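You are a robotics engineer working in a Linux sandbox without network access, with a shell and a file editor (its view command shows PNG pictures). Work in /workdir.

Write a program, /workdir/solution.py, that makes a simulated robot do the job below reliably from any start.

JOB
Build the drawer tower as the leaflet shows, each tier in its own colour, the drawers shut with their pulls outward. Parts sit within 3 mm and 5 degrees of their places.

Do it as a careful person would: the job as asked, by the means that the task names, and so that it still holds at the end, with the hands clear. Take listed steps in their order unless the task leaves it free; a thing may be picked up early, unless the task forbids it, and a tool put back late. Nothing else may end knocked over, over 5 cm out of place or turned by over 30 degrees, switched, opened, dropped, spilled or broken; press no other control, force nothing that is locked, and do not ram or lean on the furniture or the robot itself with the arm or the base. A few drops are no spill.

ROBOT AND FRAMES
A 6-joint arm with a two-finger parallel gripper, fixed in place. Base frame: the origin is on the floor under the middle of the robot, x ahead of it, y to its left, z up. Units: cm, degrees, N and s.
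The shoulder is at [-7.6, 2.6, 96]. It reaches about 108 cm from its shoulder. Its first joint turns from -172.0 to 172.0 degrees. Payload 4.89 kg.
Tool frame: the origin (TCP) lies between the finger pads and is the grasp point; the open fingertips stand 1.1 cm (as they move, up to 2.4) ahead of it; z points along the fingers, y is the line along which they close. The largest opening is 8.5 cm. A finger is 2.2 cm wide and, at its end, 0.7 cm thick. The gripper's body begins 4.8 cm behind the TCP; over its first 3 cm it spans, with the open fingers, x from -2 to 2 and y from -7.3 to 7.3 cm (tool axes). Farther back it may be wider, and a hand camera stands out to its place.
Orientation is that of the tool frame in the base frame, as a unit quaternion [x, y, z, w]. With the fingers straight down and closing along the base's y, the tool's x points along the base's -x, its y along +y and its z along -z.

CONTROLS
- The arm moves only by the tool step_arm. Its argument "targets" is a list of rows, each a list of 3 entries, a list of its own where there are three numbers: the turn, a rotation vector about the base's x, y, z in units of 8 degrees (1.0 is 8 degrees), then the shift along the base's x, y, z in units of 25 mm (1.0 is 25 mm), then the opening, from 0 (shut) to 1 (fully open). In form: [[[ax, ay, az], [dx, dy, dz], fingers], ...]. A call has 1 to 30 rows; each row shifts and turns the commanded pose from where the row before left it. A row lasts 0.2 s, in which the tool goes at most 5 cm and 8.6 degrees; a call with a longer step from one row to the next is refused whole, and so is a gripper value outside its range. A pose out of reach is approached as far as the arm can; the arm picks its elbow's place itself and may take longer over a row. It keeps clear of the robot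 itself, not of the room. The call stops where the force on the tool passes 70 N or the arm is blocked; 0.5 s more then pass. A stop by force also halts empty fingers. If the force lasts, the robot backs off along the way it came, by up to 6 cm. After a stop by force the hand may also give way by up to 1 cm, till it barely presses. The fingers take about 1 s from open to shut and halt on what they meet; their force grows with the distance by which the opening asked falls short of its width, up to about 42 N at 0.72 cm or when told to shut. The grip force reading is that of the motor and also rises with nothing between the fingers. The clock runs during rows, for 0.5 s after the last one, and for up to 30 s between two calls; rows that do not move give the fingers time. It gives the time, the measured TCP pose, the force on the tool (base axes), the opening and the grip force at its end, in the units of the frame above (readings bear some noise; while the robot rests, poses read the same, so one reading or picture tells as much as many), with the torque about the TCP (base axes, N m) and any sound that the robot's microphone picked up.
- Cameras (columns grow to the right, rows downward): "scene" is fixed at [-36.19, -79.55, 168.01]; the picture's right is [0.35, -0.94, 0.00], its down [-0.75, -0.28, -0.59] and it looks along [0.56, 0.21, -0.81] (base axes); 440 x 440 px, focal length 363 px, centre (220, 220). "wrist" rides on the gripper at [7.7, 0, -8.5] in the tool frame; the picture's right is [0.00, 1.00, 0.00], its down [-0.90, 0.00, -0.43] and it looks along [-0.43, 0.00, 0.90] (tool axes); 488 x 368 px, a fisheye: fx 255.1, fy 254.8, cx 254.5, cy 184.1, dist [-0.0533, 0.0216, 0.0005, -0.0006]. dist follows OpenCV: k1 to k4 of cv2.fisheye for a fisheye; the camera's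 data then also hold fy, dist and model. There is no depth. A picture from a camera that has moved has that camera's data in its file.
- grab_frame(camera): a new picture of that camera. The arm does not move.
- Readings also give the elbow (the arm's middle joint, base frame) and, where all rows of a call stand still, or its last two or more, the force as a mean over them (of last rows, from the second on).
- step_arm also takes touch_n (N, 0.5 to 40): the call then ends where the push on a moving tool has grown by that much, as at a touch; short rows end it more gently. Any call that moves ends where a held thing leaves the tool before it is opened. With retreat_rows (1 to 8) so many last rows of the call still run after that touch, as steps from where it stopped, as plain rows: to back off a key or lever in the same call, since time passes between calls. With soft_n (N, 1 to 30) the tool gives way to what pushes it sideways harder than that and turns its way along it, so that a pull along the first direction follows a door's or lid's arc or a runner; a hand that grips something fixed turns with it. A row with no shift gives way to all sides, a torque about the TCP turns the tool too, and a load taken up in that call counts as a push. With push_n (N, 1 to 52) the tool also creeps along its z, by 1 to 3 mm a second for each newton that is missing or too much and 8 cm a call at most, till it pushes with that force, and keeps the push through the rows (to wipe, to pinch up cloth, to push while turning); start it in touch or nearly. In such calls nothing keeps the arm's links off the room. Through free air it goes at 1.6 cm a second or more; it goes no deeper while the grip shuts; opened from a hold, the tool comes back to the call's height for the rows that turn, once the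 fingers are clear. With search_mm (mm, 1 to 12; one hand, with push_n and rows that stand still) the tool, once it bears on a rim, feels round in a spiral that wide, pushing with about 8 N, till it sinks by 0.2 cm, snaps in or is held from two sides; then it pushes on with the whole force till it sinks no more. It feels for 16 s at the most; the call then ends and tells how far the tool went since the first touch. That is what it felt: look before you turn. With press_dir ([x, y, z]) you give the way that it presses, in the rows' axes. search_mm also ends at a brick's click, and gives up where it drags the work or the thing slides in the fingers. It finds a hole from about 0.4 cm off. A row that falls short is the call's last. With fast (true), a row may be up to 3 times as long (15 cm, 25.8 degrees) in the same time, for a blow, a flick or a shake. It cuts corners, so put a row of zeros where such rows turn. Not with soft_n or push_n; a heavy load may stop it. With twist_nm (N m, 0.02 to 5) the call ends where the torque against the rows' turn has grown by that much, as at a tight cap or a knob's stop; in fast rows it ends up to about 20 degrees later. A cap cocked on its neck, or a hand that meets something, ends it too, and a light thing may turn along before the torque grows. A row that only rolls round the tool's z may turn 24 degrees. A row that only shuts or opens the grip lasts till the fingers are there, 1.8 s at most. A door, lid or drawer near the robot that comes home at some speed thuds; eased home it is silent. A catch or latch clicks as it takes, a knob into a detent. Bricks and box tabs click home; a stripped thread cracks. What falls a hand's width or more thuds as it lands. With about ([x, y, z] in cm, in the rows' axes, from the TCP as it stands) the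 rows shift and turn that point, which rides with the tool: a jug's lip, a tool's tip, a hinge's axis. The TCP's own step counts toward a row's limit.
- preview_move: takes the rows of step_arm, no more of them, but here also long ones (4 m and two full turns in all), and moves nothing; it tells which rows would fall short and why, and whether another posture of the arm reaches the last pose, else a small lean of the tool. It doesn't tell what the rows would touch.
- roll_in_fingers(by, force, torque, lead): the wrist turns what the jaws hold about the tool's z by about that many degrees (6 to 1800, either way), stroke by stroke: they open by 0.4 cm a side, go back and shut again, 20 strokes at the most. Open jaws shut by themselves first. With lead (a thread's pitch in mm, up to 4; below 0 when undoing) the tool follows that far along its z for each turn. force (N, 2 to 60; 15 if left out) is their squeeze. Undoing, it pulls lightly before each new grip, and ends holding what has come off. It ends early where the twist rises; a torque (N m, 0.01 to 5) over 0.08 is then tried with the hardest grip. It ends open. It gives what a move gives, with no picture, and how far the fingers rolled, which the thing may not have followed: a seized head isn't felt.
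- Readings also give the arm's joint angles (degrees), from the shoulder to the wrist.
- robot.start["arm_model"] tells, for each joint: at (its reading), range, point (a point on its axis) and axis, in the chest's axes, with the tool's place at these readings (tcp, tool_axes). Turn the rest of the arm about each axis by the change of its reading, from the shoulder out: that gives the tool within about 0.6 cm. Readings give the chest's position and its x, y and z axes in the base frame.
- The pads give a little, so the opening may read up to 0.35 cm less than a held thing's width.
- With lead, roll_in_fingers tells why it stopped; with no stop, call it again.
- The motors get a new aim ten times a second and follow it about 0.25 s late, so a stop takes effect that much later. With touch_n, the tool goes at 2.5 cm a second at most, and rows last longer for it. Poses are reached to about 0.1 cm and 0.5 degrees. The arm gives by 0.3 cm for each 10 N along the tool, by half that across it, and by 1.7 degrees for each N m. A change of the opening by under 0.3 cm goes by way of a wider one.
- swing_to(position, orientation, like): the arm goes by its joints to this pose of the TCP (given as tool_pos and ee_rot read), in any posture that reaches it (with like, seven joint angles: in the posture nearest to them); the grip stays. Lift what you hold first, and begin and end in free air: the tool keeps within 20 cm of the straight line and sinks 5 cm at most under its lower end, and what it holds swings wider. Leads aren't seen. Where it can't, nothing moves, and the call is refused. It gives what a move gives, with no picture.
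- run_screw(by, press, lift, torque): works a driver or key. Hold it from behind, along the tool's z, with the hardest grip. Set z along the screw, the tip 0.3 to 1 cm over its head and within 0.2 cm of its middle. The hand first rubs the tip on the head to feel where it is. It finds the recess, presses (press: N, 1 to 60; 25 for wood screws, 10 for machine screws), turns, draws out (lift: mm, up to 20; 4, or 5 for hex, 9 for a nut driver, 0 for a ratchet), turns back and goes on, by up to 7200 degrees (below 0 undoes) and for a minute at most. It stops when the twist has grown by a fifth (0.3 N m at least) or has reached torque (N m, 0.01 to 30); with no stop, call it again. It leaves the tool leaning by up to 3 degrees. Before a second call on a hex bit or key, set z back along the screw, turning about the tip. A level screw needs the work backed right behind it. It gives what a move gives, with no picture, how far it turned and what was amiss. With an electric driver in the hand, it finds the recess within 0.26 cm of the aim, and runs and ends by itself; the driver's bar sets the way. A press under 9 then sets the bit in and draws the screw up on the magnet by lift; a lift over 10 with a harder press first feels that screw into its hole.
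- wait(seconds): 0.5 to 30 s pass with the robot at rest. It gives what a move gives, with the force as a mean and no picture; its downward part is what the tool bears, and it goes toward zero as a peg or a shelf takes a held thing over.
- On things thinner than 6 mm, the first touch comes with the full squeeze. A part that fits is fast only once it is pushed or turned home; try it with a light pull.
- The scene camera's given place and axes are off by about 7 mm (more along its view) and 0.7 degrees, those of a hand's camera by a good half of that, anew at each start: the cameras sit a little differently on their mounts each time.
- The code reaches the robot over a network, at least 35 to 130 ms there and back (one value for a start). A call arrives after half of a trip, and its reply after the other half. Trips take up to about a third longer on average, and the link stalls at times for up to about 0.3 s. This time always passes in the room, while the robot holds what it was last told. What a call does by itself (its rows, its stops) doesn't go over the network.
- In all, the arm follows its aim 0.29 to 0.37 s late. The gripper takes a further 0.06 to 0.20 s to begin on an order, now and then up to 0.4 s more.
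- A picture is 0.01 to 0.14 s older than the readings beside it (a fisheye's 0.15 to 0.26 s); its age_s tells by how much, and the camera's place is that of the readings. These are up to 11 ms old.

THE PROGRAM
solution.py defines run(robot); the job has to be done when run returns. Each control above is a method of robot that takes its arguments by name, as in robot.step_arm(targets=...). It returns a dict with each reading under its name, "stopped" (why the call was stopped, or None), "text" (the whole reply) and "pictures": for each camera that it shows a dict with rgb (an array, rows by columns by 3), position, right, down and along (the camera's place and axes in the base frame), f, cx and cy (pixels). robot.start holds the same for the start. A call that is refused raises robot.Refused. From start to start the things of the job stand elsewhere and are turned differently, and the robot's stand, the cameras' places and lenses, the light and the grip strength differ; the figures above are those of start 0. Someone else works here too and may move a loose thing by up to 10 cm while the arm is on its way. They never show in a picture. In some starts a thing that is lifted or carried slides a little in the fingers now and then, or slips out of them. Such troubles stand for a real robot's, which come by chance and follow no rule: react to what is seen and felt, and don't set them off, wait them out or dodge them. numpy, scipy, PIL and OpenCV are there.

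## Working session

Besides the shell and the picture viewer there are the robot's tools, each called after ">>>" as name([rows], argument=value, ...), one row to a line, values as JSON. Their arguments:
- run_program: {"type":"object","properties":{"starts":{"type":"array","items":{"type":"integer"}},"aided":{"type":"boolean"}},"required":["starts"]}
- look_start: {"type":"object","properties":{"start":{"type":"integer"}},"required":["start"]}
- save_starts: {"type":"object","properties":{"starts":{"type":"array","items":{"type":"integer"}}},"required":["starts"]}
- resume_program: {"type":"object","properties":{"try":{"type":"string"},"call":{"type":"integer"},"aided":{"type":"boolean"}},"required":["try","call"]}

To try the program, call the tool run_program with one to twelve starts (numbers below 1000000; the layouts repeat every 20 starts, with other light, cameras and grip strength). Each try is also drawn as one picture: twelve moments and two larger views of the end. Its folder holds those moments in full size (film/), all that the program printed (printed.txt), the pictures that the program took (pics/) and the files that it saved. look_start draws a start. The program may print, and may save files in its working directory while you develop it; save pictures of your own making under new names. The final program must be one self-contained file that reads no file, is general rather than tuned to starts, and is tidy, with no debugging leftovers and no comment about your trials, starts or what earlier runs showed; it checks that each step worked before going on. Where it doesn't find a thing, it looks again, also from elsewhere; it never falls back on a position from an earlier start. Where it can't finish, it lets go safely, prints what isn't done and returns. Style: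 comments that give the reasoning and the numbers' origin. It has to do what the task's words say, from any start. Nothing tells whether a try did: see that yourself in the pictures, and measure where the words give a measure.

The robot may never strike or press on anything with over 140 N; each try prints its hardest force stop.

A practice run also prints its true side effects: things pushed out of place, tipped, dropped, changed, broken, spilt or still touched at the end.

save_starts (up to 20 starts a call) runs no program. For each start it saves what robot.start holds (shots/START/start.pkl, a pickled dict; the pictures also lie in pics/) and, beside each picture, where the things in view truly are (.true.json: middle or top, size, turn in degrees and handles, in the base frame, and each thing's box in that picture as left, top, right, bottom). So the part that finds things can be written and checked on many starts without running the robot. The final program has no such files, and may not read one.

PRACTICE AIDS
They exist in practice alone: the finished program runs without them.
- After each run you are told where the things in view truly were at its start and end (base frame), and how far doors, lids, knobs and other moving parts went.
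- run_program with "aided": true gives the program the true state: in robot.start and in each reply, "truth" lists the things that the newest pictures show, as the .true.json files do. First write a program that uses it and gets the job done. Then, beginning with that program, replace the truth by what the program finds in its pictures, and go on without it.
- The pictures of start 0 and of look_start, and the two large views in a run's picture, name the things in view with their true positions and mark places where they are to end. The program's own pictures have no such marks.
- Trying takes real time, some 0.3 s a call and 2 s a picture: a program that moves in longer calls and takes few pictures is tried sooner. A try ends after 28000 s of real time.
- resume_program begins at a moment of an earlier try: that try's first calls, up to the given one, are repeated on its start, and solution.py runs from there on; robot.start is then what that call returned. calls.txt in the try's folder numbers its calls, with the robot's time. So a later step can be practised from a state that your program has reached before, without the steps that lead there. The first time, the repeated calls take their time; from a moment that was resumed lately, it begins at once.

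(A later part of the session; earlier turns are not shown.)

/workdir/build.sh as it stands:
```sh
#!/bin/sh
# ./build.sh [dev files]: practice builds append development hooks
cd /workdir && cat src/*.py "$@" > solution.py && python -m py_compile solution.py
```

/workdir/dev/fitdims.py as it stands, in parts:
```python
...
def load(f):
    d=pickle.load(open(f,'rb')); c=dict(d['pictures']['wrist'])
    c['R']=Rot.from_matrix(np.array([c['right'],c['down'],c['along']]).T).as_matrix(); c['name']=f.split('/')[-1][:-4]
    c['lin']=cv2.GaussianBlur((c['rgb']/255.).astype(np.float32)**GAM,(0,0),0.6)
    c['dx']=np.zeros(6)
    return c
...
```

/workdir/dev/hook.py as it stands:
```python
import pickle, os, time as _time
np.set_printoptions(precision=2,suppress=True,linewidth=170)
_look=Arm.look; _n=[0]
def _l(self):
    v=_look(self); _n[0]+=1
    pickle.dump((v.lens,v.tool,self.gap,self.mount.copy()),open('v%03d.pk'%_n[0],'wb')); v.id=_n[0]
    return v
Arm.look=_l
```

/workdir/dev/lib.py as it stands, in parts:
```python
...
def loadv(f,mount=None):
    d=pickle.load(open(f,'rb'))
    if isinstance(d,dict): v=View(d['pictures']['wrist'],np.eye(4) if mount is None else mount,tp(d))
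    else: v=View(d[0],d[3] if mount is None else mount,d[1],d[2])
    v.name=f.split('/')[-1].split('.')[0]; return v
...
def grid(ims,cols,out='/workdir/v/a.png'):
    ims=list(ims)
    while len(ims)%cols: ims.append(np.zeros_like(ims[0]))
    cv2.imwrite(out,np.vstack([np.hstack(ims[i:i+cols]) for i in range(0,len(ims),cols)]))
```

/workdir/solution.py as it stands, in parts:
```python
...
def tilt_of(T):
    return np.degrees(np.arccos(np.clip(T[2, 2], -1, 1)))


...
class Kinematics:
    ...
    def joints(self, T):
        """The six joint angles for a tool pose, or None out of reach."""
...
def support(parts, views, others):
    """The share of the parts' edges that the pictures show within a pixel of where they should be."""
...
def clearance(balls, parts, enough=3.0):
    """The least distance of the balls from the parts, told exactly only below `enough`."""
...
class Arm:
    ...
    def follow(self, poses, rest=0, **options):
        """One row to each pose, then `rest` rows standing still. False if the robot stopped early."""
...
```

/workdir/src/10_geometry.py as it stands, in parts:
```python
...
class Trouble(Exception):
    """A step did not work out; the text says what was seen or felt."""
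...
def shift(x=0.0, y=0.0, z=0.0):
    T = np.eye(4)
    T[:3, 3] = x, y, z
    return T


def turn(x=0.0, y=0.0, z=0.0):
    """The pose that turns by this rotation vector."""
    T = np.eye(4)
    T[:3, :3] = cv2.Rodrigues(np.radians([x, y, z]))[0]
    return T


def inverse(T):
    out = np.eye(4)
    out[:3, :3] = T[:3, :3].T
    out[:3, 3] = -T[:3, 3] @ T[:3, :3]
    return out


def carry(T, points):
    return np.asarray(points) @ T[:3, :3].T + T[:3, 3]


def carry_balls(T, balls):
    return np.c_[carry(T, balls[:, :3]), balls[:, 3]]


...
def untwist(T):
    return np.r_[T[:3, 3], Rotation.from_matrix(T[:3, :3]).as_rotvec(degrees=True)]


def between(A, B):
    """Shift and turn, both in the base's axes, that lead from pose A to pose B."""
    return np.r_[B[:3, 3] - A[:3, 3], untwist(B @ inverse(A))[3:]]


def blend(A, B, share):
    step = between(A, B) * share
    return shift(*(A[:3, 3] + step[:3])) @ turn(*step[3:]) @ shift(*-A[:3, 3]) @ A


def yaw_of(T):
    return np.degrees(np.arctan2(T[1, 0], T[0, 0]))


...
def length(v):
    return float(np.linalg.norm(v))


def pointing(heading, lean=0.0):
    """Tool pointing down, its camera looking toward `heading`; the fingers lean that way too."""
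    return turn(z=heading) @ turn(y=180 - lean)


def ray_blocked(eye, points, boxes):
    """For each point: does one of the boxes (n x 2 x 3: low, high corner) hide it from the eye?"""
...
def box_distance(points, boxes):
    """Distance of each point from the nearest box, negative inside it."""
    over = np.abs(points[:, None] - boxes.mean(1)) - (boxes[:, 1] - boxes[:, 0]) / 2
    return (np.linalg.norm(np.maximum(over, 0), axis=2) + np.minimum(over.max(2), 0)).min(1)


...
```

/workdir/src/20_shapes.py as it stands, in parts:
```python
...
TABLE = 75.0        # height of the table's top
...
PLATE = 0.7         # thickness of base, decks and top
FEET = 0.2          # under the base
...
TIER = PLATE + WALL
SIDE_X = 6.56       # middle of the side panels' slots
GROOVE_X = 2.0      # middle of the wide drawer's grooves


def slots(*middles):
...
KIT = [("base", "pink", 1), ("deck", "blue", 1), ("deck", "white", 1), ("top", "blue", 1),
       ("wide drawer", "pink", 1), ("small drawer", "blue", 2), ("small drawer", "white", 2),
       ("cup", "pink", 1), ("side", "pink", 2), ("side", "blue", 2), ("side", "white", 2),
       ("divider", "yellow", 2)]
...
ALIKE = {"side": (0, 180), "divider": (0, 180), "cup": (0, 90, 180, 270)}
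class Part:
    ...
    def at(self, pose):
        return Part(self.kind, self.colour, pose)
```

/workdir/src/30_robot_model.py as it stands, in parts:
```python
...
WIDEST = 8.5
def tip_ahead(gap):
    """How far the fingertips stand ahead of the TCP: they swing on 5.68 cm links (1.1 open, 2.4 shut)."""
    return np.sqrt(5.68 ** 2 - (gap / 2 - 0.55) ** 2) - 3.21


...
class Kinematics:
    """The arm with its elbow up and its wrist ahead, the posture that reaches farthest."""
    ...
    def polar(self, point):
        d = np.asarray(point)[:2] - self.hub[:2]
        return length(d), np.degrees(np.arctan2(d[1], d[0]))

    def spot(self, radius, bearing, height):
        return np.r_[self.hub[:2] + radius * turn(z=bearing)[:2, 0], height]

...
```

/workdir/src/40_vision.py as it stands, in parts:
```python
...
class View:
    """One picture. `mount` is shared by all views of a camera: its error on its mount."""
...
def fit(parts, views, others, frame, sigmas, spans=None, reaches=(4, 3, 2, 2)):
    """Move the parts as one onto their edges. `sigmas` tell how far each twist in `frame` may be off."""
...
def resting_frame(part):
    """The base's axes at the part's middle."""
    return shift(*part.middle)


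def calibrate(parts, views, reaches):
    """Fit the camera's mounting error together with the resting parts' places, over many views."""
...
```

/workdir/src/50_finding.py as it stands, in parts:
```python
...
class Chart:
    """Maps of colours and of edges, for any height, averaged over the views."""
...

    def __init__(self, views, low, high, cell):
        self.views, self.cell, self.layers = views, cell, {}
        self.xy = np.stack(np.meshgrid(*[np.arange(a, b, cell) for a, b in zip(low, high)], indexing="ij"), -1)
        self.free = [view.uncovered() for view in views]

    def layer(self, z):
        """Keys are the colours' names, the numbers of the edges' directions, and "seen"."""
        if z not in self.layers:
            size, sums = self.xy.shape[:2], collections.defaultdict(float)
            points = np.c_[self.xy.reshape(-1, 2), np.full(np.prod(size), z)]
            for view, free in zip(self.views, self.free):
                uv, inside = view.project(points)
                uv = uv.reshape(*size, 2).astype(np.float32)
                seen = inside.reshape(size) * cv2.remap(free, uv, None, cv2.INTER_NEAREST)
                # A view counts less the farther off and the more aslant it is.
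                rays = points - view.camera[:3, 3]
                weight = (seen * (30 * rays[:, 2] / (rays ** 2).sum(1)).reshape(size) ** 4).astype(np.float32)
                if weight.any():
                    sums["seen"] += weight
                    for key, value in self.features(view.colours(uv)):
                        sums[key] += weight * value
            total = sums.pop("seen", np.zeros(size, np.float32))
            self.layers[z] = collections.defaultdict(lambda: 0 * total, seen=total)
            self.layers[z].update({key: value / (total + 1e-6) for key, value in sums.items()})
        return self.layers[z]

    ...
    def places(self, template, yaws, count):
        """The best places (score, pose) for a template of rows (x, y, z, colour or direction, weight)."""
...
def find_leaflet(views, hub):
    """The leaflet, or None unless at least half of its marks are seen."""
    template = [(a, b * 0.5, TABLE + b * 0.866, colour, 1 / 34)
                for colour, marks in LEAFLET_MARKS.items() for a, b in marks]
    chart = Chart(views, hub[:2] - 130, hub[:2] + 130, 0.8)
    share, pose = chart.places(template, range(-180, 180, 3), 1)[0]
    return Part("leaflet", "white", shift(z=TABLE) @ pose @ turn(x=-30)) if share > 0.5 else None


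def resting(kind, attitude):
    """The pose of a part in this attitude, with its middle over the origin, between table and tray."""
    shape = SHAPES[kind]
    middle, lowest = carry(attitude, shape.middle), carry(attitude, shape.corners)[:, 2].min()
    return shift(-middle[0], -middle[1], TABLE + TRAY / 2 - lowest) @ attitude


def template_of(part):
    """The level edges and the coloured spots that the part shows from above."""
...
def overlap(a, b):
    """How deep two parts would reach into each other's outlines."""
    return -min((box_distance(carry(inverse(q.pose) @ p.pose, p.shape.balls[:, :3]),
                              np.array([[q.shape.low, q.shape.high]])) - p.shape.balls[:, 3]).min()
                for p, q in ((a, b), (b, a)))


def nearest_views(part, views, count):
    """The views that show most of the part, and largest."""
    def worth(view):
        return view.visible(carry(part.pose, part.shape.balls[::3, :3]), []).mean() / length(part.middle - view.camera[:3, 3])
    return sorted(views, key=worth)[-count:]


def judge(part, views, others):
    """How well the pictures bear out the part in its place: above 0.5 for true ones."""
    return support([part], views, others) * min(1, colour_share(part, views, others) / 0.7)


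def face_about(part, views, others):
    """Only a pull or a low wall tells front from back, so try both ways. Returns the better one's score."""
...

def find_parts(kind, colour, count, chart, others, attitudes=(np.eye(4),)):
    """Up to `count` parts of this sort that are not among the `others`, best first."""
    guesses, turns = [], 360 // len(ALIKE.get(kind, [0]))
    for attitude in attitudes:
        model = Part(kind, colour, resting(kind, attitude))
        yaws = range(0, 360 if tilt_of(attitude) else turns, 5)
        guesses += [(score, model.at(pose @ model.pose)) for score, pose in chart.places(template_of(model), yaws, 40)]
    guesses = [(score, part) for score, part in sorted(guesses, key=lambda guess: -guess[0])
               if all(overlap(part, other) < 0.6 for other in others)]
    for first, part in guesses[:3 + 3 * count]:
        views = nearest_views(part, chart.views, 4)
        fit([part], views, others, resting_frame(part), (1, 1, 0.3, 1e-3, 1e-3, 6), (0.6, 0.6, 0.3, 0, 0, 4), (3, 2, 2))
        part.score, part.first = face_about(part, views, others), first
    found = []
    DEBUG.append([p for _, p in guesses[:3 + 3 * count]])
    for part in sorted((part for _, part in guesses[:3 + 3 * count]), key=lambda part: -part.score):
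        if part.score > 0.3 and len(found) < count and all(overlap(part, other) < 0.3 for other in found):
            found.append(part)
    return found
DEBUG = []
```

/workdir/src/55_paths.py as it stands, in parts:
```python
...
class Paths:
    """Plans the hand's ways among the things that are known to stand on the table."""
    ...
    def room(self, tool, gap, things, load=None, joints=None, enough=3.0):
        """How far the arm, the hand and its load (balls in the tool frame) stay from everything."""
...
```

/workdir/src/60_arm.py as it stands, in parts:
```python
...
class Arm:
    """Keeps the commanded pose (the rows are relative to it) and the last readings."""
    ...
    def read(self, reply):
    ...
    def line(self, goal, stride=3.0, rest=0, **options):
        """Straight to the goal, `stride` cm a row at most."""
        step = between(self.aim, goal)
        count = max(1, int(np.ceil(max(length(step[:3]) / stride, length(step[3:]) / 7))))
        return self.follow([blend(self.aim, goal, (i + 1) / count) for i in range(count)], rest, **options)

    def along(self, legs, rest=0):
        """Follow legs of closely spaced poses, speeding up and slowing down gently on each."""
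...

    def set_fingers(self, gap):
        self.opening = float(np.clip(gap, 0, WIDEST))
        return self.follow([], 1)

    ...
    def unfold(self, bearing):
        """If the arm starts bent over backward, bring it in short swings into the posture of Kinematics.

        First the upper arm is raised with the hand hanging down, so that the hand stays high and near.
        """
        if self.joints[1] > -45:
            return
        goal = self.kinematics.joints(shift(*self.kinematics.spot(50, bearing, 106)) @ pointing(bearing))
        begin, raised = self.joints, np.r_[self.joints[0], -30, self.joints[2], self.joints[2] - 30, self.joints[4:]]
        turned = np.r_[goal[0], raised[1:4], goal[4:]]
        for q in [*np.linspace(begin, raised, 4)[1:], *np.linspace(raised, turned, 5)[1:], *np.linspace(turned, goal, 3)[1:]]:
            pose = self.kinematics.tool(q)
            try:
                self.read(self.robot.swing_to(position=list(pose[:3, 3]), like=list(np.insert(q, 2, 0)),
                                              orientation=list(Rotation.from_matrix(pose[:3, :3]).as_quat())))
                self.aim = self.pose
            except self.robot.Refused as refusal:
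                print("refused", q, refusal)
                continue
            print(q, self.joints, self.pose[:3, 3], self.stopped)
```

```bash
cd /workdir && cat > dev/t7.py <<'E'
exec(open('/workdir/dev/lib.py').read())
ims=[]
for s in range(10):
    d=sorted(glob.glob(f'runs/0[01][09]_start{s}'))[-1]
    st,lp=pickle.load(open(d+'/start.pk','rb')); K=Kinematics(st)
    mount=np.eye(4); views=[loadv(f,mount) for f in sorted(glob.glob(d+'/v*.pk'))]
    c=K.spot(68,K.polar(lp[:3,3])[1]-5,0)[:2]
    ch=Chart(views,c-45,c+45,0.5); L=ch.layer(75)
    e=np.max([L[i] for i in range(12)],0)
    ims.append(cv2.resize((np.dstack([L['bright'],L['bright'],e])*255).astype(np.uint8),None,fx=1.6,fy=1.6))
grid(ims,5)
E
python dev/t7.py
```

```text
(no output)
```

View /workdir/v/a.png

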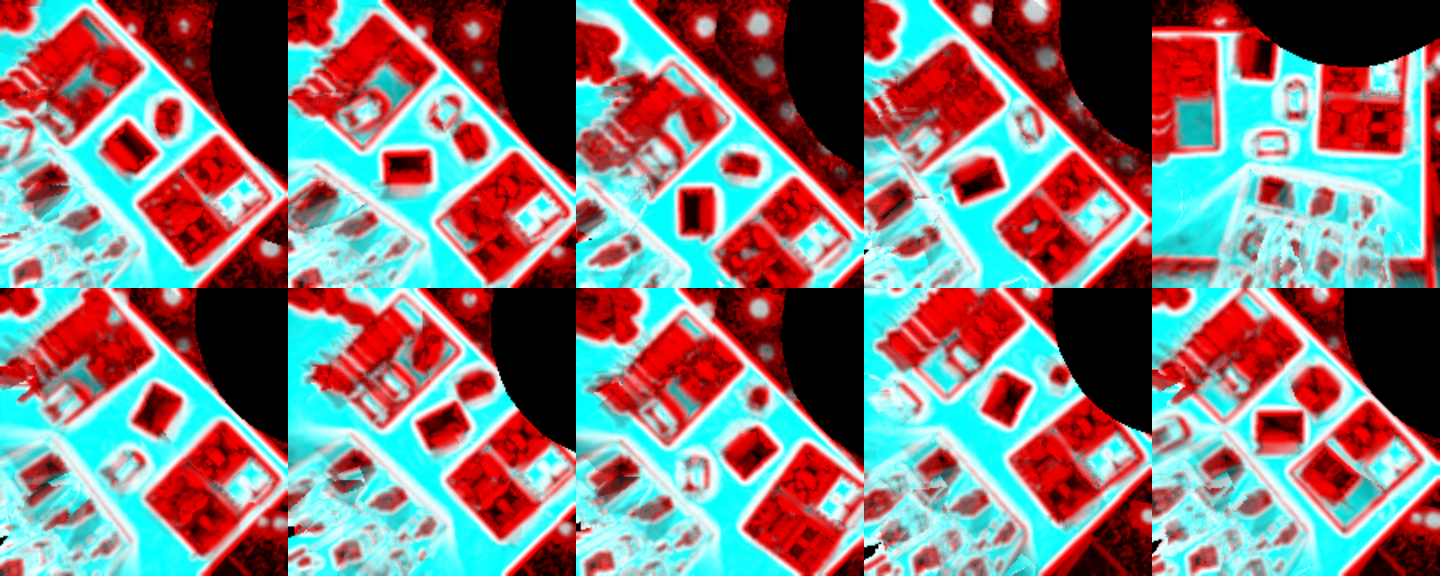

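```bash
cd /workdir && python - <<'E'
s=open('src/50_finding.py').read()
s=s.replace('''    def __init__(self, views, low, high, cell):
        self.views, self.cell, self.layers = views, cell, {}
        self.xy = np.stack(np.meshgrid(*[np.arange(a, b, cell) for a, b in zip(low, high)], indexing="ij"), -1)
''','''    def __init__(self, views, spots, margin, cell, hiders=()):
        """It covers the spots and `margin` around them. What the `hiders` hide is left out."""
        self.views, self.cell, self.hiders, self.layers = views, cell, hiders, {}
        spots = np.atleast_2d(spots)[:, :2]
        axes = [np.arange(a - margin, b + margin, cell) for a, b in zip(spots.min(0), spots.max(0))]
        self.xy = np.stack(np.meshgrid(*axes, indexing="ij"), -1)
''')
s=s.replace('''                uv = uv.reshape(*size, 2).astype(np.float32)
''','''                for part in self.hiders:
                    back, outline = inverse(part.pose), np.array([[part.shape.low - 0.4, part.shape.high + 0.4]])
                    inside &= ~ray_blocked(carry(back, view.camera[:3, 3]), carry(back, points), outline)
                uv = uv.reshape(*size, 2).astype(np.float32)
''')
s=s.replace("Chart(views, hub[:2] - 130, hub[:2] + 130, 0.8)","Chart(views, hub, 130, 0.8)")
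s=s.replace('''    DEBUG.append([p for _, p in guesses[:3 + 3 * count]])
''','').replace("DEBUG = []\n","")
s=s.replace("part.score, part.first = face_about(part, views, others), first","part.score = face_about(part, views, others)").replace("for first, part in guesses[:3","for _, part in guesses[:3")
s+='''

def bare_spots(views, around, reach, things, vacated):
    """A test for points: do they lie on bare table, or where one of the `vacated` parts stands or stood?"""
    chart = Chart(views, around, reach, 0.5, things)
    layer = chart.layer(TABLE)
    bare = (layer["bright"] > 0.85) & (np.max([layer[i] for i in range(chart.DIRECTIONS)], 0) < 0.5)
    for part in vacated:    # its shadow reaches some 1.5 cm beyond it
        cells = carry(inverse(part.pose), np.dstack([chart.xy, np.full(bare.shape, part.middle[2])]).reshape(-1, 3))
        bare |= box_distance(cells, np.array([[part.shape.low, part.shape.high]])).reshape(bare.shape) < 1.5
    bare = np.pad(cv2.morphologyEx(bare.astype(np.uint8), cv2.MORPH_CLOSE, np.ones((3, 3)))[1:-1, 1:-1], 1)
    inside = cv2.distanceTransform(bare, cv2.DIST_L2, 5) * chart.cell

    def depth(points):
        index = np.round((points[..., :2] - chart.xy[0, 0]) / chart.cell).astype(int).clip(0, np.array(bare.shape) - 1)
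        return inside[index[..., 0], index[..., 1]]
    return depth
'''
open('src/50_finding.py','w').write(s)
s=open('src/60_arm.py').read()
s=s.replace('''            except self.robot.Refused as refusal:
                print("refused", q, refusal)
                continue
            print(q, self.joints, self.pose[:3, 3], self.stopped)
''','''            except self.robot.Refused:
                continue        # the next pose may be within a swing's limits
''')
s=s.replace('''    def set_fingers(self''','''    def settle(self, goal, within=0.05):
        """The joints stick and slip by about 1 mm, so correct by the readings until the tool is there."""
        for _ in range(6):
            error = between(self.pose, goal)
            if length(error[:2]) < within and abs(error[2]) < 0.25 and length(error[3:]) < 0.3:
                return
            self.line(nudged(self.aim, 0.8 * error), rest=1)

    def set_fingers(self''')
open('src/60_arm.py','w').write(s)
s=open('src/10_geometry.py').read()
s=s.replace('''def blend(A, B, share):
    step = between(A, B) * share
    return shift(*(A[:3, 3] + step[:3])) @ turn(*step[3:]) @ shift(*-A[:3, 3]) @ A
''','''def nudged(A, step):
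    return shift(*(A[:3, 3] + step[:3])) @ turn(*step[3:]) @ shift(*-A[:3, 3]) @ A


def blend(A, B, share):
    return nudged(A, between(A, B) * share)
''')
open('src/10_geometry.py','w').write(s)
E
cat > src/65_grips.py <<'E'
# ---------------------------------------------------------------------------
# Where the parts belong, and where they can be held.
# ---------------------------------------------------------------------------

def floor_of(tier):
    """Height above the table of the surface on which tier 0, 1, 2 or the top's load (3) stands."""
    return FEET + tier * TIER + PLATE


DRAWER_Y = -0.12    # shut, as the leaflet's view from above shows it: 1 mm short of the back wall
SMALL_X = 3.06      # midway between the deck's middle rib and a side

# The leaflet's steps 1 to 11: kind, colour and place in the tower's frame.
STEPS = [
    ("base", "pink", shift(z=FEET)),
    *[("side", "pink", shift(x, 0, floor_of(0))) for x in (-SIDE_X, SIDE_X)],
    ("wide drawer", "pink", shift(0, DRAWER_Y, floor_of(0))),
    *[("divider", "yellow", shift(x, DRAWER_Y, floor_of(0) + 0.26)) for x in (-GROOVE_X, GROOVE_X)],
    ("deck", "white", shift(z=FEET + TIER)),
    *[("side", "white", shift(x, 0, floor_of(1))) for x in (-SIDE_X, SIDE_X)],
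    ("deck", "blue", shift(z=FEET + 2 * TIER)),
    *[("side", "blue", shift(x, 0, floor_of(2))) for x in (-SIDE_X, SIDE_X)],
    ("top", "blue", shift(z=FEET + 3 * TIER)),
    *[("small drawer", colour, shift(x, DRAWER_Y, floor_of(tier)))
      for tier, colour in ((1, "white"), (2, "blue")) for x in (-SMALL_X, SMALL_X)],
    ("cup", "pink", shift(3.265, 2.09, floor_of(3))),
]

# For each kind: the lowest point that the fingertips may reach (x, y, z), the axis along which the
# fingers close, the width between them, and a cost for being off balance.
BACK_WALL = [(x, 4.815, 2.9, "y", 0.37, abs(x) / 2) for x in (0, -3, 3)]
HOLDS = {
    "base": BACK_WALL,
    "deck": BACK_WALL,
    "top": [(0.86, 1.25, 0.9, "x", 0.34, 0), (0.86, -1.85, 0.9, "x", 0.34, 0.3), (2.9, -0.29, 0.9, "y", 0.34, 0.8),
            (-1.3, 4.455, 0.9, "y", 0.31, 2), (-1.3, -4.455, 0.9, "y", 0.31, 2)],
    "side": [(0, 0, 2.3, "x", 0.87, 0)],
    "divider": [(0, 0, 2.3, "x", 0.25, 0)],
    "wide drawer": [(0, -4.54, 2.87, "y", 0.22, 0), (-3.9, -4.54, 2.0, "y", 0.22, 2), (3.9, -4.54, 2.0, "y", 0.22, 2),
                    (0, 4.54, 2.0, "y", 0.22, 0), (-5.84, 0, 2.0, "x", 0.22, 1), (5.84, 0, 2.0, "x", 0.22, 1)],
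    "small drawer": [(0, y, 1.3, "x", 5.73, abs(y) / 6) for y in (0, -3.2, 3.2)]
                    + [(0, 4.54, 2.0, "y", 0.22, 2), (0, -4.54, 2.87, "y", 0.22, 2.5),
                       (-2.755, 0, 2.0, "x", 0.22, 1.5), (2.755, 0, 2.0, "x", 0.22, 1.5)],
    "cup": [(0, 0, 3.2, axis, 4.06, 0) for axis in "xy"],
}


class Grip:
    """The tool's pose in a part's frame, with the fingers' gap when holding and when passing it."""

    def __init__(self, hold, heading, lean):
        x, y, z, _, self.width, cost = hold
        self.cost = cost + abs(lean) / 10
        self.open = min(WIDEST, self.width + 1.6)
        corner = 1.1 * abs(np.sin(np.radians(lean)))       # a leaning fingertip's corner dips
        # The tips move ahead as they close, so the shut fingers decide.
        self.tool = shift(x, y, z + corner) @ pointing(heading, lean) @ shift(z=-tip_ahead(self.width))


def grips_of(part):
    """All grips, best first. The hand leans only about the line along which the fingers close."""
    return sorted((Grip(hold, (90 if hold[3] == "x" else 0) + side, lean)
                   for hold in HOLDS[part.kind] for side in (0, 180) for lean in range(-50, 51, 10)),
                  key=lambda grip: grip.cost)
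E
cat > src/70_job.py <<'E'
# ---------------------------------------------------------------------------
# The job.
# ---------------------------------------------------------------------------

def log(*a):
    print(*a)


class Builder:
    def __init__(self, robot):
        self.robot, self.arm = robot, Arm(robot)
        self.kinematics, self.paths = self.arm.kinematics, Paths(self.arm.kinematics)
        self.leaflet, self.loose, self.built = None, [], []
        self.held = self.in_hand = None
        self.views = []

    # --- Getting about ---

    def things(self, *but):
        return [part for part in [self.leaflet, *self.loose, *self.built] if part not in but]

    @property
    def tower(self):
        return self.built[0].pose @ shift(z=-FEET)

    def load(self):
        return None if self.held is None else carry_balls(self.in_hand, self.held.shape.balls)

    def way_to(self, goal):
        return self.paths.legs(self.arm.pose, self.arm.joints, goal, self.arm.gap, self.things(), self.load())

    def go(self, goal, legs=None):
        arm = self.arm
        legs = legs or self.way_to(goal)
        if legs is None:
            raise Trouble("there is no clear way for the arm")
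        if length(between(arm.aim, arm.pose)[:3]) > 0.6:
            arm.aim = arm.pose
        if not arm.along(legs, rest=2):
            raise Trouble(f"the arm stopped on its way ({arm.stopped})")

    def look(self):
        self.views.append(self.arm.look())
        if self.held is not None:
            self.held.pose = self.arm.pose @ self.in_hand
        return self.views[-1]

    def look_at(self, spot, distance, turns, lean=0):
        """A picture of the spot, from the first of these headings (from straight out) that can be had."""
        bearing = self.kinematics.polar(spot)[1]
        for more, heading in itertools.product((0, 15, 30), turns):
            # The picture is clear of the fingers round a ray that is 11 degrees off the tool's z.
            camera = shift(*spot) @ pointing(bearing + heading, lean + more) @ turn(y=-11) @ shift(z=-distance)
            goal = camera @ turn(y=11) @ shift(-7.7, 0, 8.5)
            if self.paths.room(goal, self.arm.gap, self.things(), self.load()) > 1.5:
                legs = self.way_to(goal)
                if legs:
                    self.go(goal, legs)
                    return [self.look()]
        return []

    # --- Taking stock ---

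    def sweep(self, rings):
        """Pictures along arcs round the hub; the kit is laid out to both sides of the leaflet."""
        middle, views = self.kinematics.polar(self.leaflet.middle)[1], []
        for radius, height, lean, bearings in rings:
            for bearing in bearings:
                for less in (0, 4, 8, 12):      # the first joint may not get that far
                    goal = shift(*self.kinematics.spot(radius, middle + bearing + less, height))
                    goal = goal @ pointing(middle + bearing, lean)
                    legs = self.way_to(goal) if self.paths.room(goal, WIDEST, self.things()) > 2 else None
                    if legs:
                        self.go(goal, legs)
                        views.append(self.look())
                        break
        return views

    def whole_chart(self, views):
        middle = self.kinematics.polar(self.leaflet.middle)[1]
        return Chart(views, [self.kinematics.spot(r, middle + b, 0) for r in (35, 110) for b in range(-55, 50, 5)], 2, 0.35)

    def find_missing(self, chart, kit):
        for kind, colour, count in kit:
            count -= sum((part.kind, part.colour) == (kind, colour) for part in self.things())
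            sides = [part.middle for part in self.loose if part.kind == "side"]
            if count and (kind, colour) == ("side", "white") and sides:
                # They are easily mistaken for the rim of a tray, so try the rack first.
                found = find_parts(kind, colour, count, Chart(chart.views, sides, 7, 0.3), self.things())
                self.loose, count = self.loose + found, count - len(found)
            if count:
                self.loose += find_parts(kind, colour, count, chart, self.things())

    def take_stock(self):
        self.leaflet = find_leaflet([View(self.robot.start["pictures"]["scene"], np.eye(4))], self.kinematics.hub)
        if self.leaflet is None:
            raise Trouble("the leaflet was not found")
        self.arm.unfold(self.kinematics.polar(self.leaflet.middle)[1])
        views = self.sweep([(52, 103, 0, (30, 8, -14, -36)), (74, 97, 12, (-36, -14, 8, 30))])
        self.find_missing(self.whole_chart(views), KIT[:5])
        # Seeing the same parts from all sides shows how the camera really sits on the hand.
        target = min(self.loose, key=lambda part: abs(self.kinematics.polar(part.middle)[0] - 60))
        close = [view for distance, heading, lean in ((22, 0, 15), (27, -110, 0), (20, -60, -10), (20, 60, -10), (27, 110, 0))
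                 for view in self.look_at(target.middle, distance, [heading, 0.7 * heading], lean)]
        calibrate([target], close, (14, 10, 7, 5, 4, 3, 2))
        log("mount", untwist(self.arm.mount))
        for part in self.loose:
            fit([part], nearest_views(part, self.views, 5), self.things(part), resting_frame(part),
                (1, 1, 0.5, 1e-3, 1e-3, 3), (0.9, 0.9, 0.6, 0, 0, 2))
        calibrate(self.loose, self.views, (3, 2, 2))
        log("mount", untwist(self.arm.mount))
        self.find_missing(self.whole_chart(self.views), KIT)
        for part in self.loose:
            log(part, part.middle, round(part.pose[2, 3], 2), round(yaw_of(part.pose), 1),
                round(judge(part, nearest_views(part, self.views, 4), self.things(part)), 2))
E
cat > dev/e8.py <<'E'
def run(robot):
    b=Builder(robot); t=_time.process_time()
    pickle.dump((robot.start,None),open('start.pk','wb'))
    b.take_stock()
    pickle.dump([(p.kind,p.colour,p.pose) for p in b.things()],open('parts.pk','wb')); pickle.dump(b.arm.mount,open('mount.pk','wb'))
    print('cpu',_time.process_time()-t)
E
./build.sh dev/hook.py dev/e8.py
```

```text
(no output)
```

>>> run_program(starts=[10,13,17])

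```text
start 10: the program ran to its end; ended at 67 s after 26 calls; force stops 0; side effects: none; picture: runs/010_start10/film.png
truly, at the start (base frame, cm): tower base middle [64.8, -13.8, 77.8], turned 135.0 degrees; side panel middle [71.2, -50.9, 78.6], turned 173.0 degrees; side panel middle [67.6, -50.5, 78.6], turned 173.0 degrees; wide drawer middle [66.4, 9.6, 77.6], turned 3.0 degrees; divider middle [50.0, -48.4, 77.3], turned 173.0 degrees; divider middle [47.0, -48.0, 77.3], turned 173.0 degrees; deck middle [48.5, 21.7, 78.2], turned 3.0 degrees; side panel middle [64.1, -50.1, 78.6], turned 173.0 degrees; side panel middle [60.5, -49.6, 78.6], turned 173.0 degrees; small drawer middle [70.8, -38.1, 77.6], turned 173.0 degrees; small drawer middle [62.3, -37.1, 77.6], turned 173.0 degrees; deck middle [65.7, 22.7, 78.2], turned 3.0 degrees; side panel middle [56.9, -49.2, 78.6], turned 173.0 degrees; side panel middle [53.3, -48.8, 78.6], turned 173.0 degrees; small drawer middle [46.4, -16.6, 77.1], turned -41.0 degrees; small drawer middle [45.2, -35.0, 77.6], turned 173.0 degrees
truly, at the end (base frame, cm): tower base middle [64.8, -13.8, 77.8], turned 135.0 degrees; side panel middle [71.2, -50.9, 78.6], turned 173.0 degrees; side panel middle [67.6, -50.5, 78.6], turned 173.0 degrees; wide drawer middle [66.4, 9.6, 77.6], turned 3.0 degrees; divider middle [50.0, -48.4, 77.3], turned 173.0 degrees; divider middle [47.0, -48.0, 77.3], turned 173.0 degrees; deck middle [48.5, 21.7, 78.2], turned 3.0 degrees; side panel middle [64.1, -50.1, 78.6], turned 173.0 degrees; side panel middle [60.5, -49.6, 78.6], turned 173.0 degrees; small drawer middle [70.8, -38.1, 77.6], turned 173.0 degrees; small drawer middle [62.3, -37.1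, 77.6], turned 173.0 degrees; deck middle [65.7, 22.7, 78.2], turned 3.0 degrees; side panel middle [56.9, -49.2, 78.6], turned 173.0 degrees; side panel middle [53.3, -48.8, 78.6], turned 173.0 degrees; small drawer middle [46.4, -16.6, 77.1], turned -41.0 degrees; small drawer middle [45.2, -35.0, 77.6], turned 173.0 degrees
mount [ 0.35 -0.35  0.61  0.02  0.14 -0.36]
mount [ 0.37 -0.36  0.6  -0.04  0.09 -0.34]
pink base [ 64.77 -13.65  77.87] 75.23 135.5 0.98
blue deck [65.73 22.72 78.25] 75.61 3.5 0.93
white deck [48.54 21.71 78.17] 75.53 3.3 0.93
blue top [49.3   8.74 76.75] 75.59 3.3 0.94
pink wide drawer [66.45  9.58 77.66] 75.59 3.6 0.89
blue small drawer [ 45.13 -34.98  77.64] 75.58 172.9 0.9
blue small drawer [ 46.39 -16.58  77.06] 75.0 -40.4 0.87
white small drawer [ 62.26 -37.01  77.65] 75.58 173.1 0.88
white small drawer [ 70.78 -38.08  77.61] 75.55 172.9 0.87
pink cup [ 54.3  -35.36  78.6 ] 75.55 44.5 0.92
pink side [ 71.19 -50.94  78.45] 76.15 173.3 0.89
pink side [ 67.71 -50.63  78.57] 76.27 -6.1 0.8
blue side [ 56.95 -49.3   78.6 ] 76.3 -6.5 0.84
blue side [ 53.4  -48.81  78.6 ] 76.3 -5.7 0.81
white side [ 60.54 -49.67  78.62] 76.32 -5.9 0.9
white side [ 64.06 -50.19  78.68] 76.38 -6.5 0.82
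yellow divider [ 49.9  -48.23  77.17] 75.33 173.1 0.95
yellow divider [ 47.03 -47.62  77.17] 75.33 -4.6 0.91
cpu 48.229031939

start 13: the program ran to its end; ended at 63 s after 26 calls; force stops 0; side effects: none; picture: runs/010_start13/film.png
truly, at the start (base frame, cm): tower base middle [42.5, -61.3, 77.8], turned 93.0 degrees; side panel middle [25.9, -89.4, 78.6], turned 135.0 degrees; side panel middle [23.3, -86.9, 78.6], turned 135.0 degrees; wide drawer middle [59.3, -48.3, 77.6], turned -45.0 degrees; divider middle [10.6, -74.4, 77.3], turned 135.0 degrees; divider middle [8.5, -72.3, 77.3], turned 135.0 degrees; deck middle [56.3, -26.9, 78.2], turned -45.0 degrees; side panel middle [20.8, -84.3, 78.6], turned 135.0 degrees; side panel middle [18.2, -81.8, 78.6], turned 135.0 degrees; small drawer middle [33.4, -79.0, 77.6], turned 135.0 degrees; small drawer middle [26.5, -48.7, 77.1], turned -72.0 degrees; deck middle [68.6, -38.9, 78.2], turned -45.0 degrees; side panel middle [15.6, -79.3, 78.6], turned 135.0 degrees; side panel middle [13.1, -76.8, 78.6], turned 135.0 degrees; small drawer middle [21.1, -67.0, 77.6], turned 135.0 degrees; small drawer middle [15.0, -60.9, 77.6], turned 135.0 degrees
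truly, at the end (base frame, cm): tower base middle [42.5, -61.3, 77.8], turned 93.0 degrees; side panel middle [25.9, -89.4, 78.6], turned 135.0 degrees; side panel middle [23.3, -86.9, 78.6], turned 135.0 degrees; wide drawer middle [59.3, -48.3, 77.6], turned -45.0 degrees; divider middle [10.6, -74.4, 77.3], turned 135.0 degrees; divider middle [8.5, -72.3, 77.3], turned 135.0 degrees; deck middle [56.3, -26.9, 78.2], turned -45.0 degrees; side panel middle [20.8, -84.3, 78.6], turned 135.0 degrees; side panel middle [18.2, -81.8, 78.6], turned 135.0 degrees; small drawer middle [33.4, -79.0, 77.6], turned 135.0 degrees; small drawer middle [26.5, -48.7, 77.1], turned -72.0 degrees; deck middle [68.6, -38.9, 78.2], turned -45.0 degrees; side panel middle [15.6, -79.3, 78.6], turned 135.0 degrees; side panel middle [13.1, -76.8, 78.6], turned 135.0 degrees; small drawer middle [21.1, -67.0, 77.6], turned 135.0 degrees; small drawer middle [15.0, -60.9, 77.6], turned 135.0 degrees
mount [0.13 0.41 0.06 0.06 0.21 0.09]
mount [0.13 0.42 0.03 0.06 0.13 0.4 ]
pink base [ 42.63 -61.26  77.9 ] 75.26 92.4 0.94
blue deck [ 68.6  -39.09  78.21] 75.57 -44.6 0.96
white deck [ 56.31 -27.    78.23] 75.59 -44.5 0.94
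blue top [ 47.2  -36.28  76.76] 75.6 -44.5 0.94
pink wide drawer [ 59.33 -48.46  77.66] 75.6 -44.7 0.85
blue small drawer [ 15.03 -60.87  77.63] 75.56 135.4 0.92
blue small drawer [ 21.16 -66.91  77.63] 75.56 135.5 0.88
white small drawer [ 26.49 -48.82  77.12] 75.06 -71.7 0.87
white small drawer [ 33.36 -79.11  77.42] 75.36 135.9 0.88
pink cup [ 29.5  -72.06  78.72] 75.67 47.8 0.89
pink side [ 23.28 -86.93  78.49] 76.19 135.4 0.92
pink side [ 25.87 -89.35  78.5 ] 76.2 136.1 0.88
blue side [ 13.03 -76.81  78.5 ] 76.2 135.3 0.8
blue side [ 15.59 -79.33  78.5 ] 76.2 135.4 0.87
white side [ 18.14 -81.87  78.5 ] 76.2 135.4 0.91
white side [ 20.71 -84.38  78.53] 76.23 135.5 0.89
yellow divider [  8.45 -72.3   77.31] 75.47 135.5 0.95
yellow divider [ 10.68 -74.55  76.97] 75.13 135.1 0.91
cpu 45.622761493999995

start 17: the program ran to its end; ended at 66 s after 26 calls; force stops 0; side effects: none; picture: runs/010_start17/film.png
truly, at the start (base frame, cm): tower base middle [47.1, -67.0, 77.8], turned 111.0 degrees; side panel middle [29.5, -94.5, 78.6], turned 135.0 degrees; side panel middle [26.9, -92.0, 78.6], turned 135.0 degrees; wide drawer middle [58.8, -51.0, 77.6], turned -35.0 degrees; divider middle [14.3, -79.4, 77.3], turned 135.0 degrees; divider middle [12.2, -77.3, 77.3], turned 135.0 degrees; deck middle [57.0, -31.1, 78.2], turned -45.0 degrees; side panel middle [24.4, -89.5, 78.6], turned 135.0 degrees; side panel middle [21.8, -86.9, 78.6], turned 135.0 degrees; small drawer middle [33.9, -81.9, 77.6], turned 61.0 degrees; small drawer middle [26.4, -57.5, 77.1], turned 28.0 degrees; deck middle [69.0, -43.4, 78.2], turned -45.0 degrees; side panel middle [19.3, -84.4, 78.6], turned 135.0 degrees; side panel middle [16.7, -81.8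, 78.6], turned 135.0 degrees; small drawer middle [24.9, -72.1, 77.6], turned 135.0 degrees; small drawer middle [18.8, -66.0, 77.6], turned 135.0 degrees
truly, at the end (base frame, cm): tower base middle [47.1, -67.0, 77.8], turned 111.0 degrees; side panel middle [29.5, -94.5, 78.6], turned 135.0 degrees; side panel middle [26.9, -92.0, 78.6], turned 135.0 degrees; wide drawer middle [58.8, -51.0, 77.6], turned -35.0 degrees; divider middle [14.3, -79.4, 77.3], turned 135.0 degrees; divider middle [12.2, -77.3, 77.3], turned 135.0 degrees; deck middle [57.0, -31.1, 78.2], turned -45.0 degrees; side panel middle [24.4, -89.5, 78.6], turned 135.0 degrees; side panel middle [21.8, -86.9, 78.6], turned 135.0 degrees; small drawer middle [33.9, -81.9, 77.6], turned 61.0 degrees; small drawer middle [26.4, -57.5, 77.1], turned 28.0 degrees; deck middle [69.0, -43.4, 78.2], turned -45.0 degrees; side panel middle [19.3, -84.4, 78.6], turned 135.0 degrees; side panel middle [16.7, -81.8, 78.6], turned 135.0 degrees; small drawer middle [24.9, -72.1, 77.6], turned 135.0 degrees; small drawer middle [18.8, -66.0, 77.6], turned 135.0 degrees
mount [-0.09 -0.04  0.05 -0.04 -0.   -0.19]
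mount [-0.09 -0.04  0.06 -0.04  0.01 -0.22]
pink base [ 47.15 -66.91  77.89] 75.25 110.4 0.91
blue deck [ 69.12 -43.46  78.24] 75.6 -45.4 0.93
white deck [ 57.02 -31.19  78.29] 75.65 -45.4 0.92
blue top [ 47.77 -40.33  76.79] 75.63 -45.3 0.93
pink wide drawer [ 58.83 -51.06  77.71] 75.64 -34.7 0.87
blue small drawer [ 18.77 -66.03  77.56] 75.49 134.7 0.86
blue small drawer [ 24.95 -72.06  77.6 ] 75.53 135.7 0.87
white small drawer [ 33.93 -81.94  77.61] 75.54 60.7 0.87
white small drawer [ 26.41 -57.6   76.98] 74.92 29.1 0.86
pink cup [  5.38 -84.21  78.17] 75.12 40.4 0.83
pink side [ 29.44 -94.54  78.45] 76.15 136.5 0.74
blue side [ 16.73 -81.86  78.5 ] 76.2 135.0 0.81
blue side [ 19.26 -84.4   78.47] 76.17 135.0 0.89
white side [ 21.77 -87.02  78.48] 76.18 135.1 0.85
white side [ 24.34 -89.65  78.33] 76.03 135.2 0.87
yellow divider [ 12.18 -77.33  77.32] 75.48 134.8 0.96
yellow divider [ 14.31 -79.44  77.28] 75.44 134.9 0.94
cpu 46.326753454
```

```bash
cd /workdir
python - <<'E'
s=open('src/50_finding.py').read()
old=s[s.index('def find_parts('):s.index('def bare_spots')]
new='''def likely_places(kind, colour, chart, attitudes=(np.eye(4),)):
    """Poses at which the chart looks like such a part, best first."""
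    guesses, turns = [], 360 // len(ALIKE.get(kind, [0]))
    for attitude in attitudes:
        model = Part(kind, colour, resting(kind, attitude))
        yaws = range(0, 360 if tilt_of(attitude) else turns, 5)
        guesses += [(score, pose @ model.pose) for score, pose in chart.places(template_of(model), yaws, 40)]
    return [pose for _, pose in sorted(guesses, key=lambda guess: -guess[0])]


def confirm(kind, colour, count, poses, views, others):
    """Fit the first few guesses that lie clear of the `others`; returns up to `count` true parts."""
    guesses = (Part(kind, colour, pose) for pose in poses)
    guesses = (part for part in guesses if all(overlap(part, other) < 0.6 for other in others))
    scored, found = [], []
    for part in itertools.islice(guesses, 3 + 3 * count):
        near = nearest_views(part, views, 4)
        fit([part], near, others, resting_frame(part), (1, 1, 0.3, 1e-3, 1e-3, 6), (0.6, 0.6, 0.3, 0, 0, 4), (3, 2, 2))
        scored.append((face_about(part, near, others), part))
    for score, part in sorted(scored, key=lambda pair: -pair[0]):
        if score > BORNE_OUT and len(found) < count and all(overlap(part, other) < 0.3 for other in found):
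            found.append(part)
    return found


'''
s=s.replace(old,new)
s=s.replace('''def judge(part, views, others):
    """How well the pictures bear out the part in its place: above 0.5 for true ones."""''','''BORNE_OUT = 0.62    # parts in their true places score 0.75 to 0.98


def judge(part, views, others):
    """How well the pictures bear out the part in its place, from 0 to 1."""''')
open('src/50_finding.py','w').write(s)
s=open('src/70_job.py').read()
old=s[s.index('    def find_missing'):s.index('    def take_stock')]
new='''    def missing(self, kind, colour, count):
        return count - sum((part.kind, part.colour) == (kind, colour) for part in self.things())

    def find_missing(self, chart, kit):
        for kind, colour, count in kit:
            # Sides hide each other and look like a tray's rim, so try the rack's next slots first.
            for source in ("rack", "rack", "chart", "rack"):
                if not self.missing(kind, colour, count):
                    break
                if source == "chart":
                    poses = likely_places(kind, colour, chart)
                else:
                    poses = [part.pose @ shift(x) for part in self.loose for x in (-RACK_PITCH, RACK_PITCH)
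                             if part.kind == kind == "side"]
                self.loose += confirm(kind, colour, self.missing(kind, colour, count), poses, chart.views, self.things())

'''
s=s.replace(old,new)
s=s.replace('''        for part in self.loose:
            log(part, part.middle, round(part.pose[2, 3], 2), round(yaw_of(part.pose), 1),
                round(judge(part, nearest_views(part, self.views, 4), self.things(part)), 2))
''','''        log("missing", [k for k in KIT if self.missing(*k)])
''')
s+='''
    # --- Choosing grips ---

    def free_line(self, pose, way, gap, things, load=None, margin=0.15):
        """Is there room at the pose and on the straight way from it?"""
        return all(self.paths.room(shift(*way * share) @ pose, gap, things, load, enough=margin) >= margin
                   for share in np.linspace(0, 1, int(length(way) / 1.2) + 2))

    def hover_over(self, part, grip):
        """The pose from which the part is looked at last: the fingertips are 3.5 cm above it."""
        grasp = part.pose @ grip.tool
        top = carry(part.pose, part.shape.corners)[:, 2].max()
        return shift(z=top + 3.5 - carry(grasp, [0, 0, tip_ahead(grip.width)])[2]) @ grasp

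    def can_take(self, part, grip, things):
        grasp = part.pose @ grip.tool
        if self.kinematics.joints(grasp) is None:
            return False
        hover = self.hover_over(part, grip)
        return (self.paths.room(hover, max(grip.open, PEEP), things) > 1.0
                and self.free_line(grasp, hover[:3, 3] - grasp[:3, 3], grip.open, things, margin=0.3)
                and self.paths.room(grasp, grip.open, [part]) > 0.1)

    def can_put(self, part, grip, goal, things):
        return self.free_line(goal @ grip.tool, np.array([0, 0, LEAD_IN[part.kind] + 1.5]), grip.width + LET_GO, things)

    def plan(self, parts, goal):
        """The best of the parts with a grip that serves both to take it and to put it at the goal."""
        options = [(grip.cost + self.kinematics.polar(part.middle)[0] / 100, part, grip)
                   for part in parts for grip in grips_of(part)]
        for _, part, grip in sorted(options, key=lambda option: option[0]):
            if self.can_take(part, grip, self.things(part)):
                ways = [goal @ turn(z=yaw) for yaw in ALIKE.get(part.kind, [0])]
                ways = [way for way in ways if self.can_put(part, grip, way, self.things(part))]
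                if ways:    # the wrist nearest to its middle has the camera on the robot's side
                    return part, grip, min(ways, key=lambda way: abs(self.kinematics.joints(way @ grip.tool)[5]))
        return None

    # --- Handling ---

    def refit(self, part, views):
        """Measure a resting part anew. False if it is no longer there."""
        trial, others = part.at(part.pose), self.things(part)
        fit([trial], views, others, resting_frame(trial), (0.5, 0.5, 0.15, 1e-3, 1e-3, 3), (0.6, 0.6, 0, 0, 0, 3))
        score = face_about(trial, views, others)
        log("  refit", part, round(score, 2), between(part.pose, trial.pose))
        if score > BORNE_OUT:
            part.pose = trial.pose
        return score > BORNE_OUT

    def pick(self, part, grip):
        arm = self.arm
        arm.set_fingers(max(grip.open, PEEP))
        self.go(self.hover_over(part, grip))
        if not self.refit(part, [self.look()]):
            raise Trouble(f"the {part} is no longer where it was")
        arm.set_fingers(grip.open)
        above = shift(z=-2.5) @ self.hover_over(part, grip)
        arm.line(above, rest=1)
        arm.settle(above, within=0.12)
        way = between(arm.pose, part.pose @ grip.tool)[2]
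        if not arm.line(shift(z=way) @ arm.aim, stride=0.5, rest=1, touch_n=5):
            arm.line(shift(z=5) @ arm.aim)
            raise Trouble(f"the fingers met something on their way down to the {part}")
        before = inverse(arm.pose) @ part.pose
        arm.set_fingers(0)
        arm.follow([], 2)
        log("  gripped", arm.gap, arm.reply["finger_force"], arm.force, arm.reply["torque"], between(before, inverse(grip.tool)))
        self.loose.remove(part)
        self.held, self.grip, self.in_hand = part, grip, inverse(grip.tool)
        arm.line(shift(z=LIFT[part.kind]) @ arm.aim, stride=1.0, rest=2)
        log("  lifted", arm.gap, arm.force, arm.stopped, arm.heard)
        self.measure_held([self.look()], 0.4)

    def measure_held(self, views, span):
        """Between the pads a part can slide in their plane and pivot, and little else."""
        part, frame = self.held, self.arm.pose @ shift(z=tip_ahead(self.grip.width) - 1)
        sigmas = fit([part], views, self.things(), frame, (0.4, 0.08, 0.4, 1, 4, 1), (span, 0, span, 0, 8 * span, 0))
        score = judge(part, views, self.things())
        self.in_hand = inverse(self.arm.pose) @ part.pose
        log("  in hand", round(score, 2), untwist(self.in_hand @ self.grip.tool), "+-", sigmas)
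        return score

    def measure_tower(self, views, span):
        before = self.tower
        others = self.things(*self.built) + ([self.held] if self.held else [])
        sigmas = fit(self.built, views, others, self.tower, (0.3, 0.3, 0.03, 1e-3, 1e-3, 2),
                     (span, span, 0, 0, 0, 5 * span) if span else None)
        score = support(self.built, views, others)
        log("  tower", round(score, 2), untwist(inverse(before) @ self.tower), "+-", sigmas)
        return score

    def let_go(self, pose=None):
        """Open the fingers a little and rise clear of the part."""
        arm, part = self.arm, self.held
        part.pose = arm.pose @ self.in_hand if pose is None else pose
        arm.set_fingers(self.grip.width + LET_GO)
        arm.follow([], 1)
        self.held = None
        arm.line(shift(z=between(arm.pose, self.hover_over(part, self.grip))[2] - 1) @ arm.aim, stride=1.0)
        return part

    def set_down(self, goal):
        """Put the held part on the table or a tray, by feel."""
        arm = self.arm
        self.go(shift(z=2) @ goal @ inverse(self.in_hand))
        arm.line(shift(z=-1) @ arm.aim, stride=1.0)
        arm.line(shift(z=-1.6) @ arm.aim, stride=0.2, touch_n=2.5)
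        log("  set down", arm.stopped, between(arm.pose @ self.in_hand, goal), arm.force)
        part = self.let_go()
        part.pose = shift(*part.pose[:2, 3], goal[2, 3]) @ turn(z=yaw_of(part.pose))
        self.loose.append(part)

    def choose_site(self, base):
        """A place on the bare table, facing the robot, and as far as may be from the parts that come last."""
        others = self.things(base)
        depth = bare_spots(self.views, base.middle, 40, self.things(), [base])
        outline = np.array([(x, y, 0) for x in np.linspace(-7.15, 7.15, 8) for y in np.linspace(-5, 5, 5)])
        late = np.array([part.middle for part in others if part.kind in ("small drawer", "cup")])
        sites, middle = [], self.kinematics.polar(base.middle)[1]
        for radius, bearing, askew in itertools.product(range(50, 84, 2), np.arange(-25, 26, 1.5) + middle, range(-45, 46, 15)):
            site = shift(*self.kinematics.spot(radius, bearing, TABLE + FEET)) @ turn(z=bearing - 90 + askew)
            margin = depth(carry(site, outline)).min()
            if margin > 0.4:
                crowding = np.maximum(0, 24 - np.linalg.norm(late - site[:3, 3], axis=1)).sum()
                sites.append((abs(radius - 63) / 4 + abs(askew) / 12 + crowding / 4 - min(margin, 3) * 1.5, site))
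        for cost, site in sorted(sites, key=lambda pair: pair[0]):
            balls = carry_balls(site, base.shape.balls)
            if clearance(balls, others) > 1.5 and clearance(balls, [self.leaflet], 12) >= 12:
                log("site", len(sites), cost, self.kinematics.polar(site[:3, 3]), yaw_of(site), clearance(balls, others, 20))
                yield site
'''
open('src/70_job.py','w').write(s)
s=open('src/65_grips.py').read()
s=s.replace('''

class Grip:''','''
PEEP = 5.0      # gap through which the camera sees a part between the fingers
LET_GO = 1.0    # how much wider than a part the fingers open to leave it
# How far a part must rise to be out of its rack, and how far it sinks into its place in the tower.
LIFT = {"side": 6.5, "divider": 4.5, "base": 3, "deck": 3, "top": 3, "wide drawer": 3, "small drawer": 3, "cup": 3}
LEAD_IN = {"side": 0.68, "divider": 3.87, "base": 0, "deck": 0.68, "top": 0.68, "wide drawer": 4.6,
           "small drawer": 0, "cup": 1.62}


class Grip:''')
open('src/65_grips.py','w').write(s)
s=open('src/20_shapes.py').read()
s=s.replace('''GROOVE_X = 2.0      # middle of the wide drawer's grooves
''','''GROOVE_X = 2.0      # middle of the wide drawer's grooves
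RACK_PITCH = 3.6    # between the sides as they come
''')
s=s.replace('''("side", "pink", 2), ("side", "blue", 2), ("side", "white", 2),''','''("side", "blue", 2), ("side", "white", 2), ("side", "pink", 2),''')
open('src/20_shapes.py','w').write(s)
E
cat > dev/e9.py <<'E'
def probe(b,goal,lead,beyond=0.5,limit=25):
    arm=b.arm
    for i in range(int((lead+beyond)/0.1)+8):
        arm.line(shift(z=-0.1)@arm.aim,rest=2)
        print('   z',between(goal,arm.pose@b.in_hand),'F',arm.force,arm.reply['torque'],arm.heard,arm.stopped); arm.heard=''
        if abs(arm.force[2])>limit: break
    print(arm.reply['text'])
def run(robot):
    b=Builder(robot); arm=b.arm
    b.take_stock()
    base=[p for p in b.loose if p.kind=='base'][0]
    site=next(b.choose_site(base))
    part,grip,goal=b.plan([base],site); print('plan',grip.cost,K(b,part.pose@grip.tool))
    b.pick(part,grip); b.set_down(goal)
    arm.set_fingers(WIDEST)
    b.refit(base,b.look_at(base.middle,22,[0])); b.loose.remove(base); b.built.append(base)
    for kind,col,place in STEPS[1:3]:
        part,grip,goal=b.plan([p for p in b.loose if (p.kind,p.colour)==(kind,col)],b.tower@place); print('plan',part,grip.cost,K(b,part.pose@grip.tool))
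        place=inverse(b.tower)@goal
        b.pick(part,grip)
        b.go(shift(z=LEAD_IN[kind]+1.2)@b.tower@place@inverse(b.in_hand))
        for i in range(2):
            v=[b.look()]; b.measure_held(v,0.2); b.measure_tower(v,0.3)
            hov=shift(z=LEAD_IN[kind]+0.3)@b.tower@place@inverse(b.in_hand)
            arm.line(hov,rest=1); arm.settle(hov); print('  settled',between(hov,arm.pose))
        probe(b,b.tower@place,LEAD_IN[kind])
        v=[b.look()]; b.measure_held(v,0.2); b.measure_tower(v,0.3); print('  rel',untwist(inverse(b.tower@place)@b.held.pose))
        b.built.append(b.let_go(b.tower@place))
        arm.set_fingers(WIDEST)
        v=b.look_at(part.middle,18,[50])+b.look_at(part.middle,18,[-50])
        t=part.at(part.pose); b.built.remove(part); b.measure_tower(v,0.3); b.built.append(part)
        fit([t],v,b.things(part),t.pose,(.5,.5,.5,5,5,5),(.3,.3,.3,0,0,0)); print('  placed',untwist(inverse(b.tower@place)@t.pose),judge(t,v,b.things(part)))
        part.pose=b.tower@place
def K(b,T): return b.kinematics.joints(T)
E
./build.sh dev/hook.py dev/e9.py
```

```text
(no output)
```

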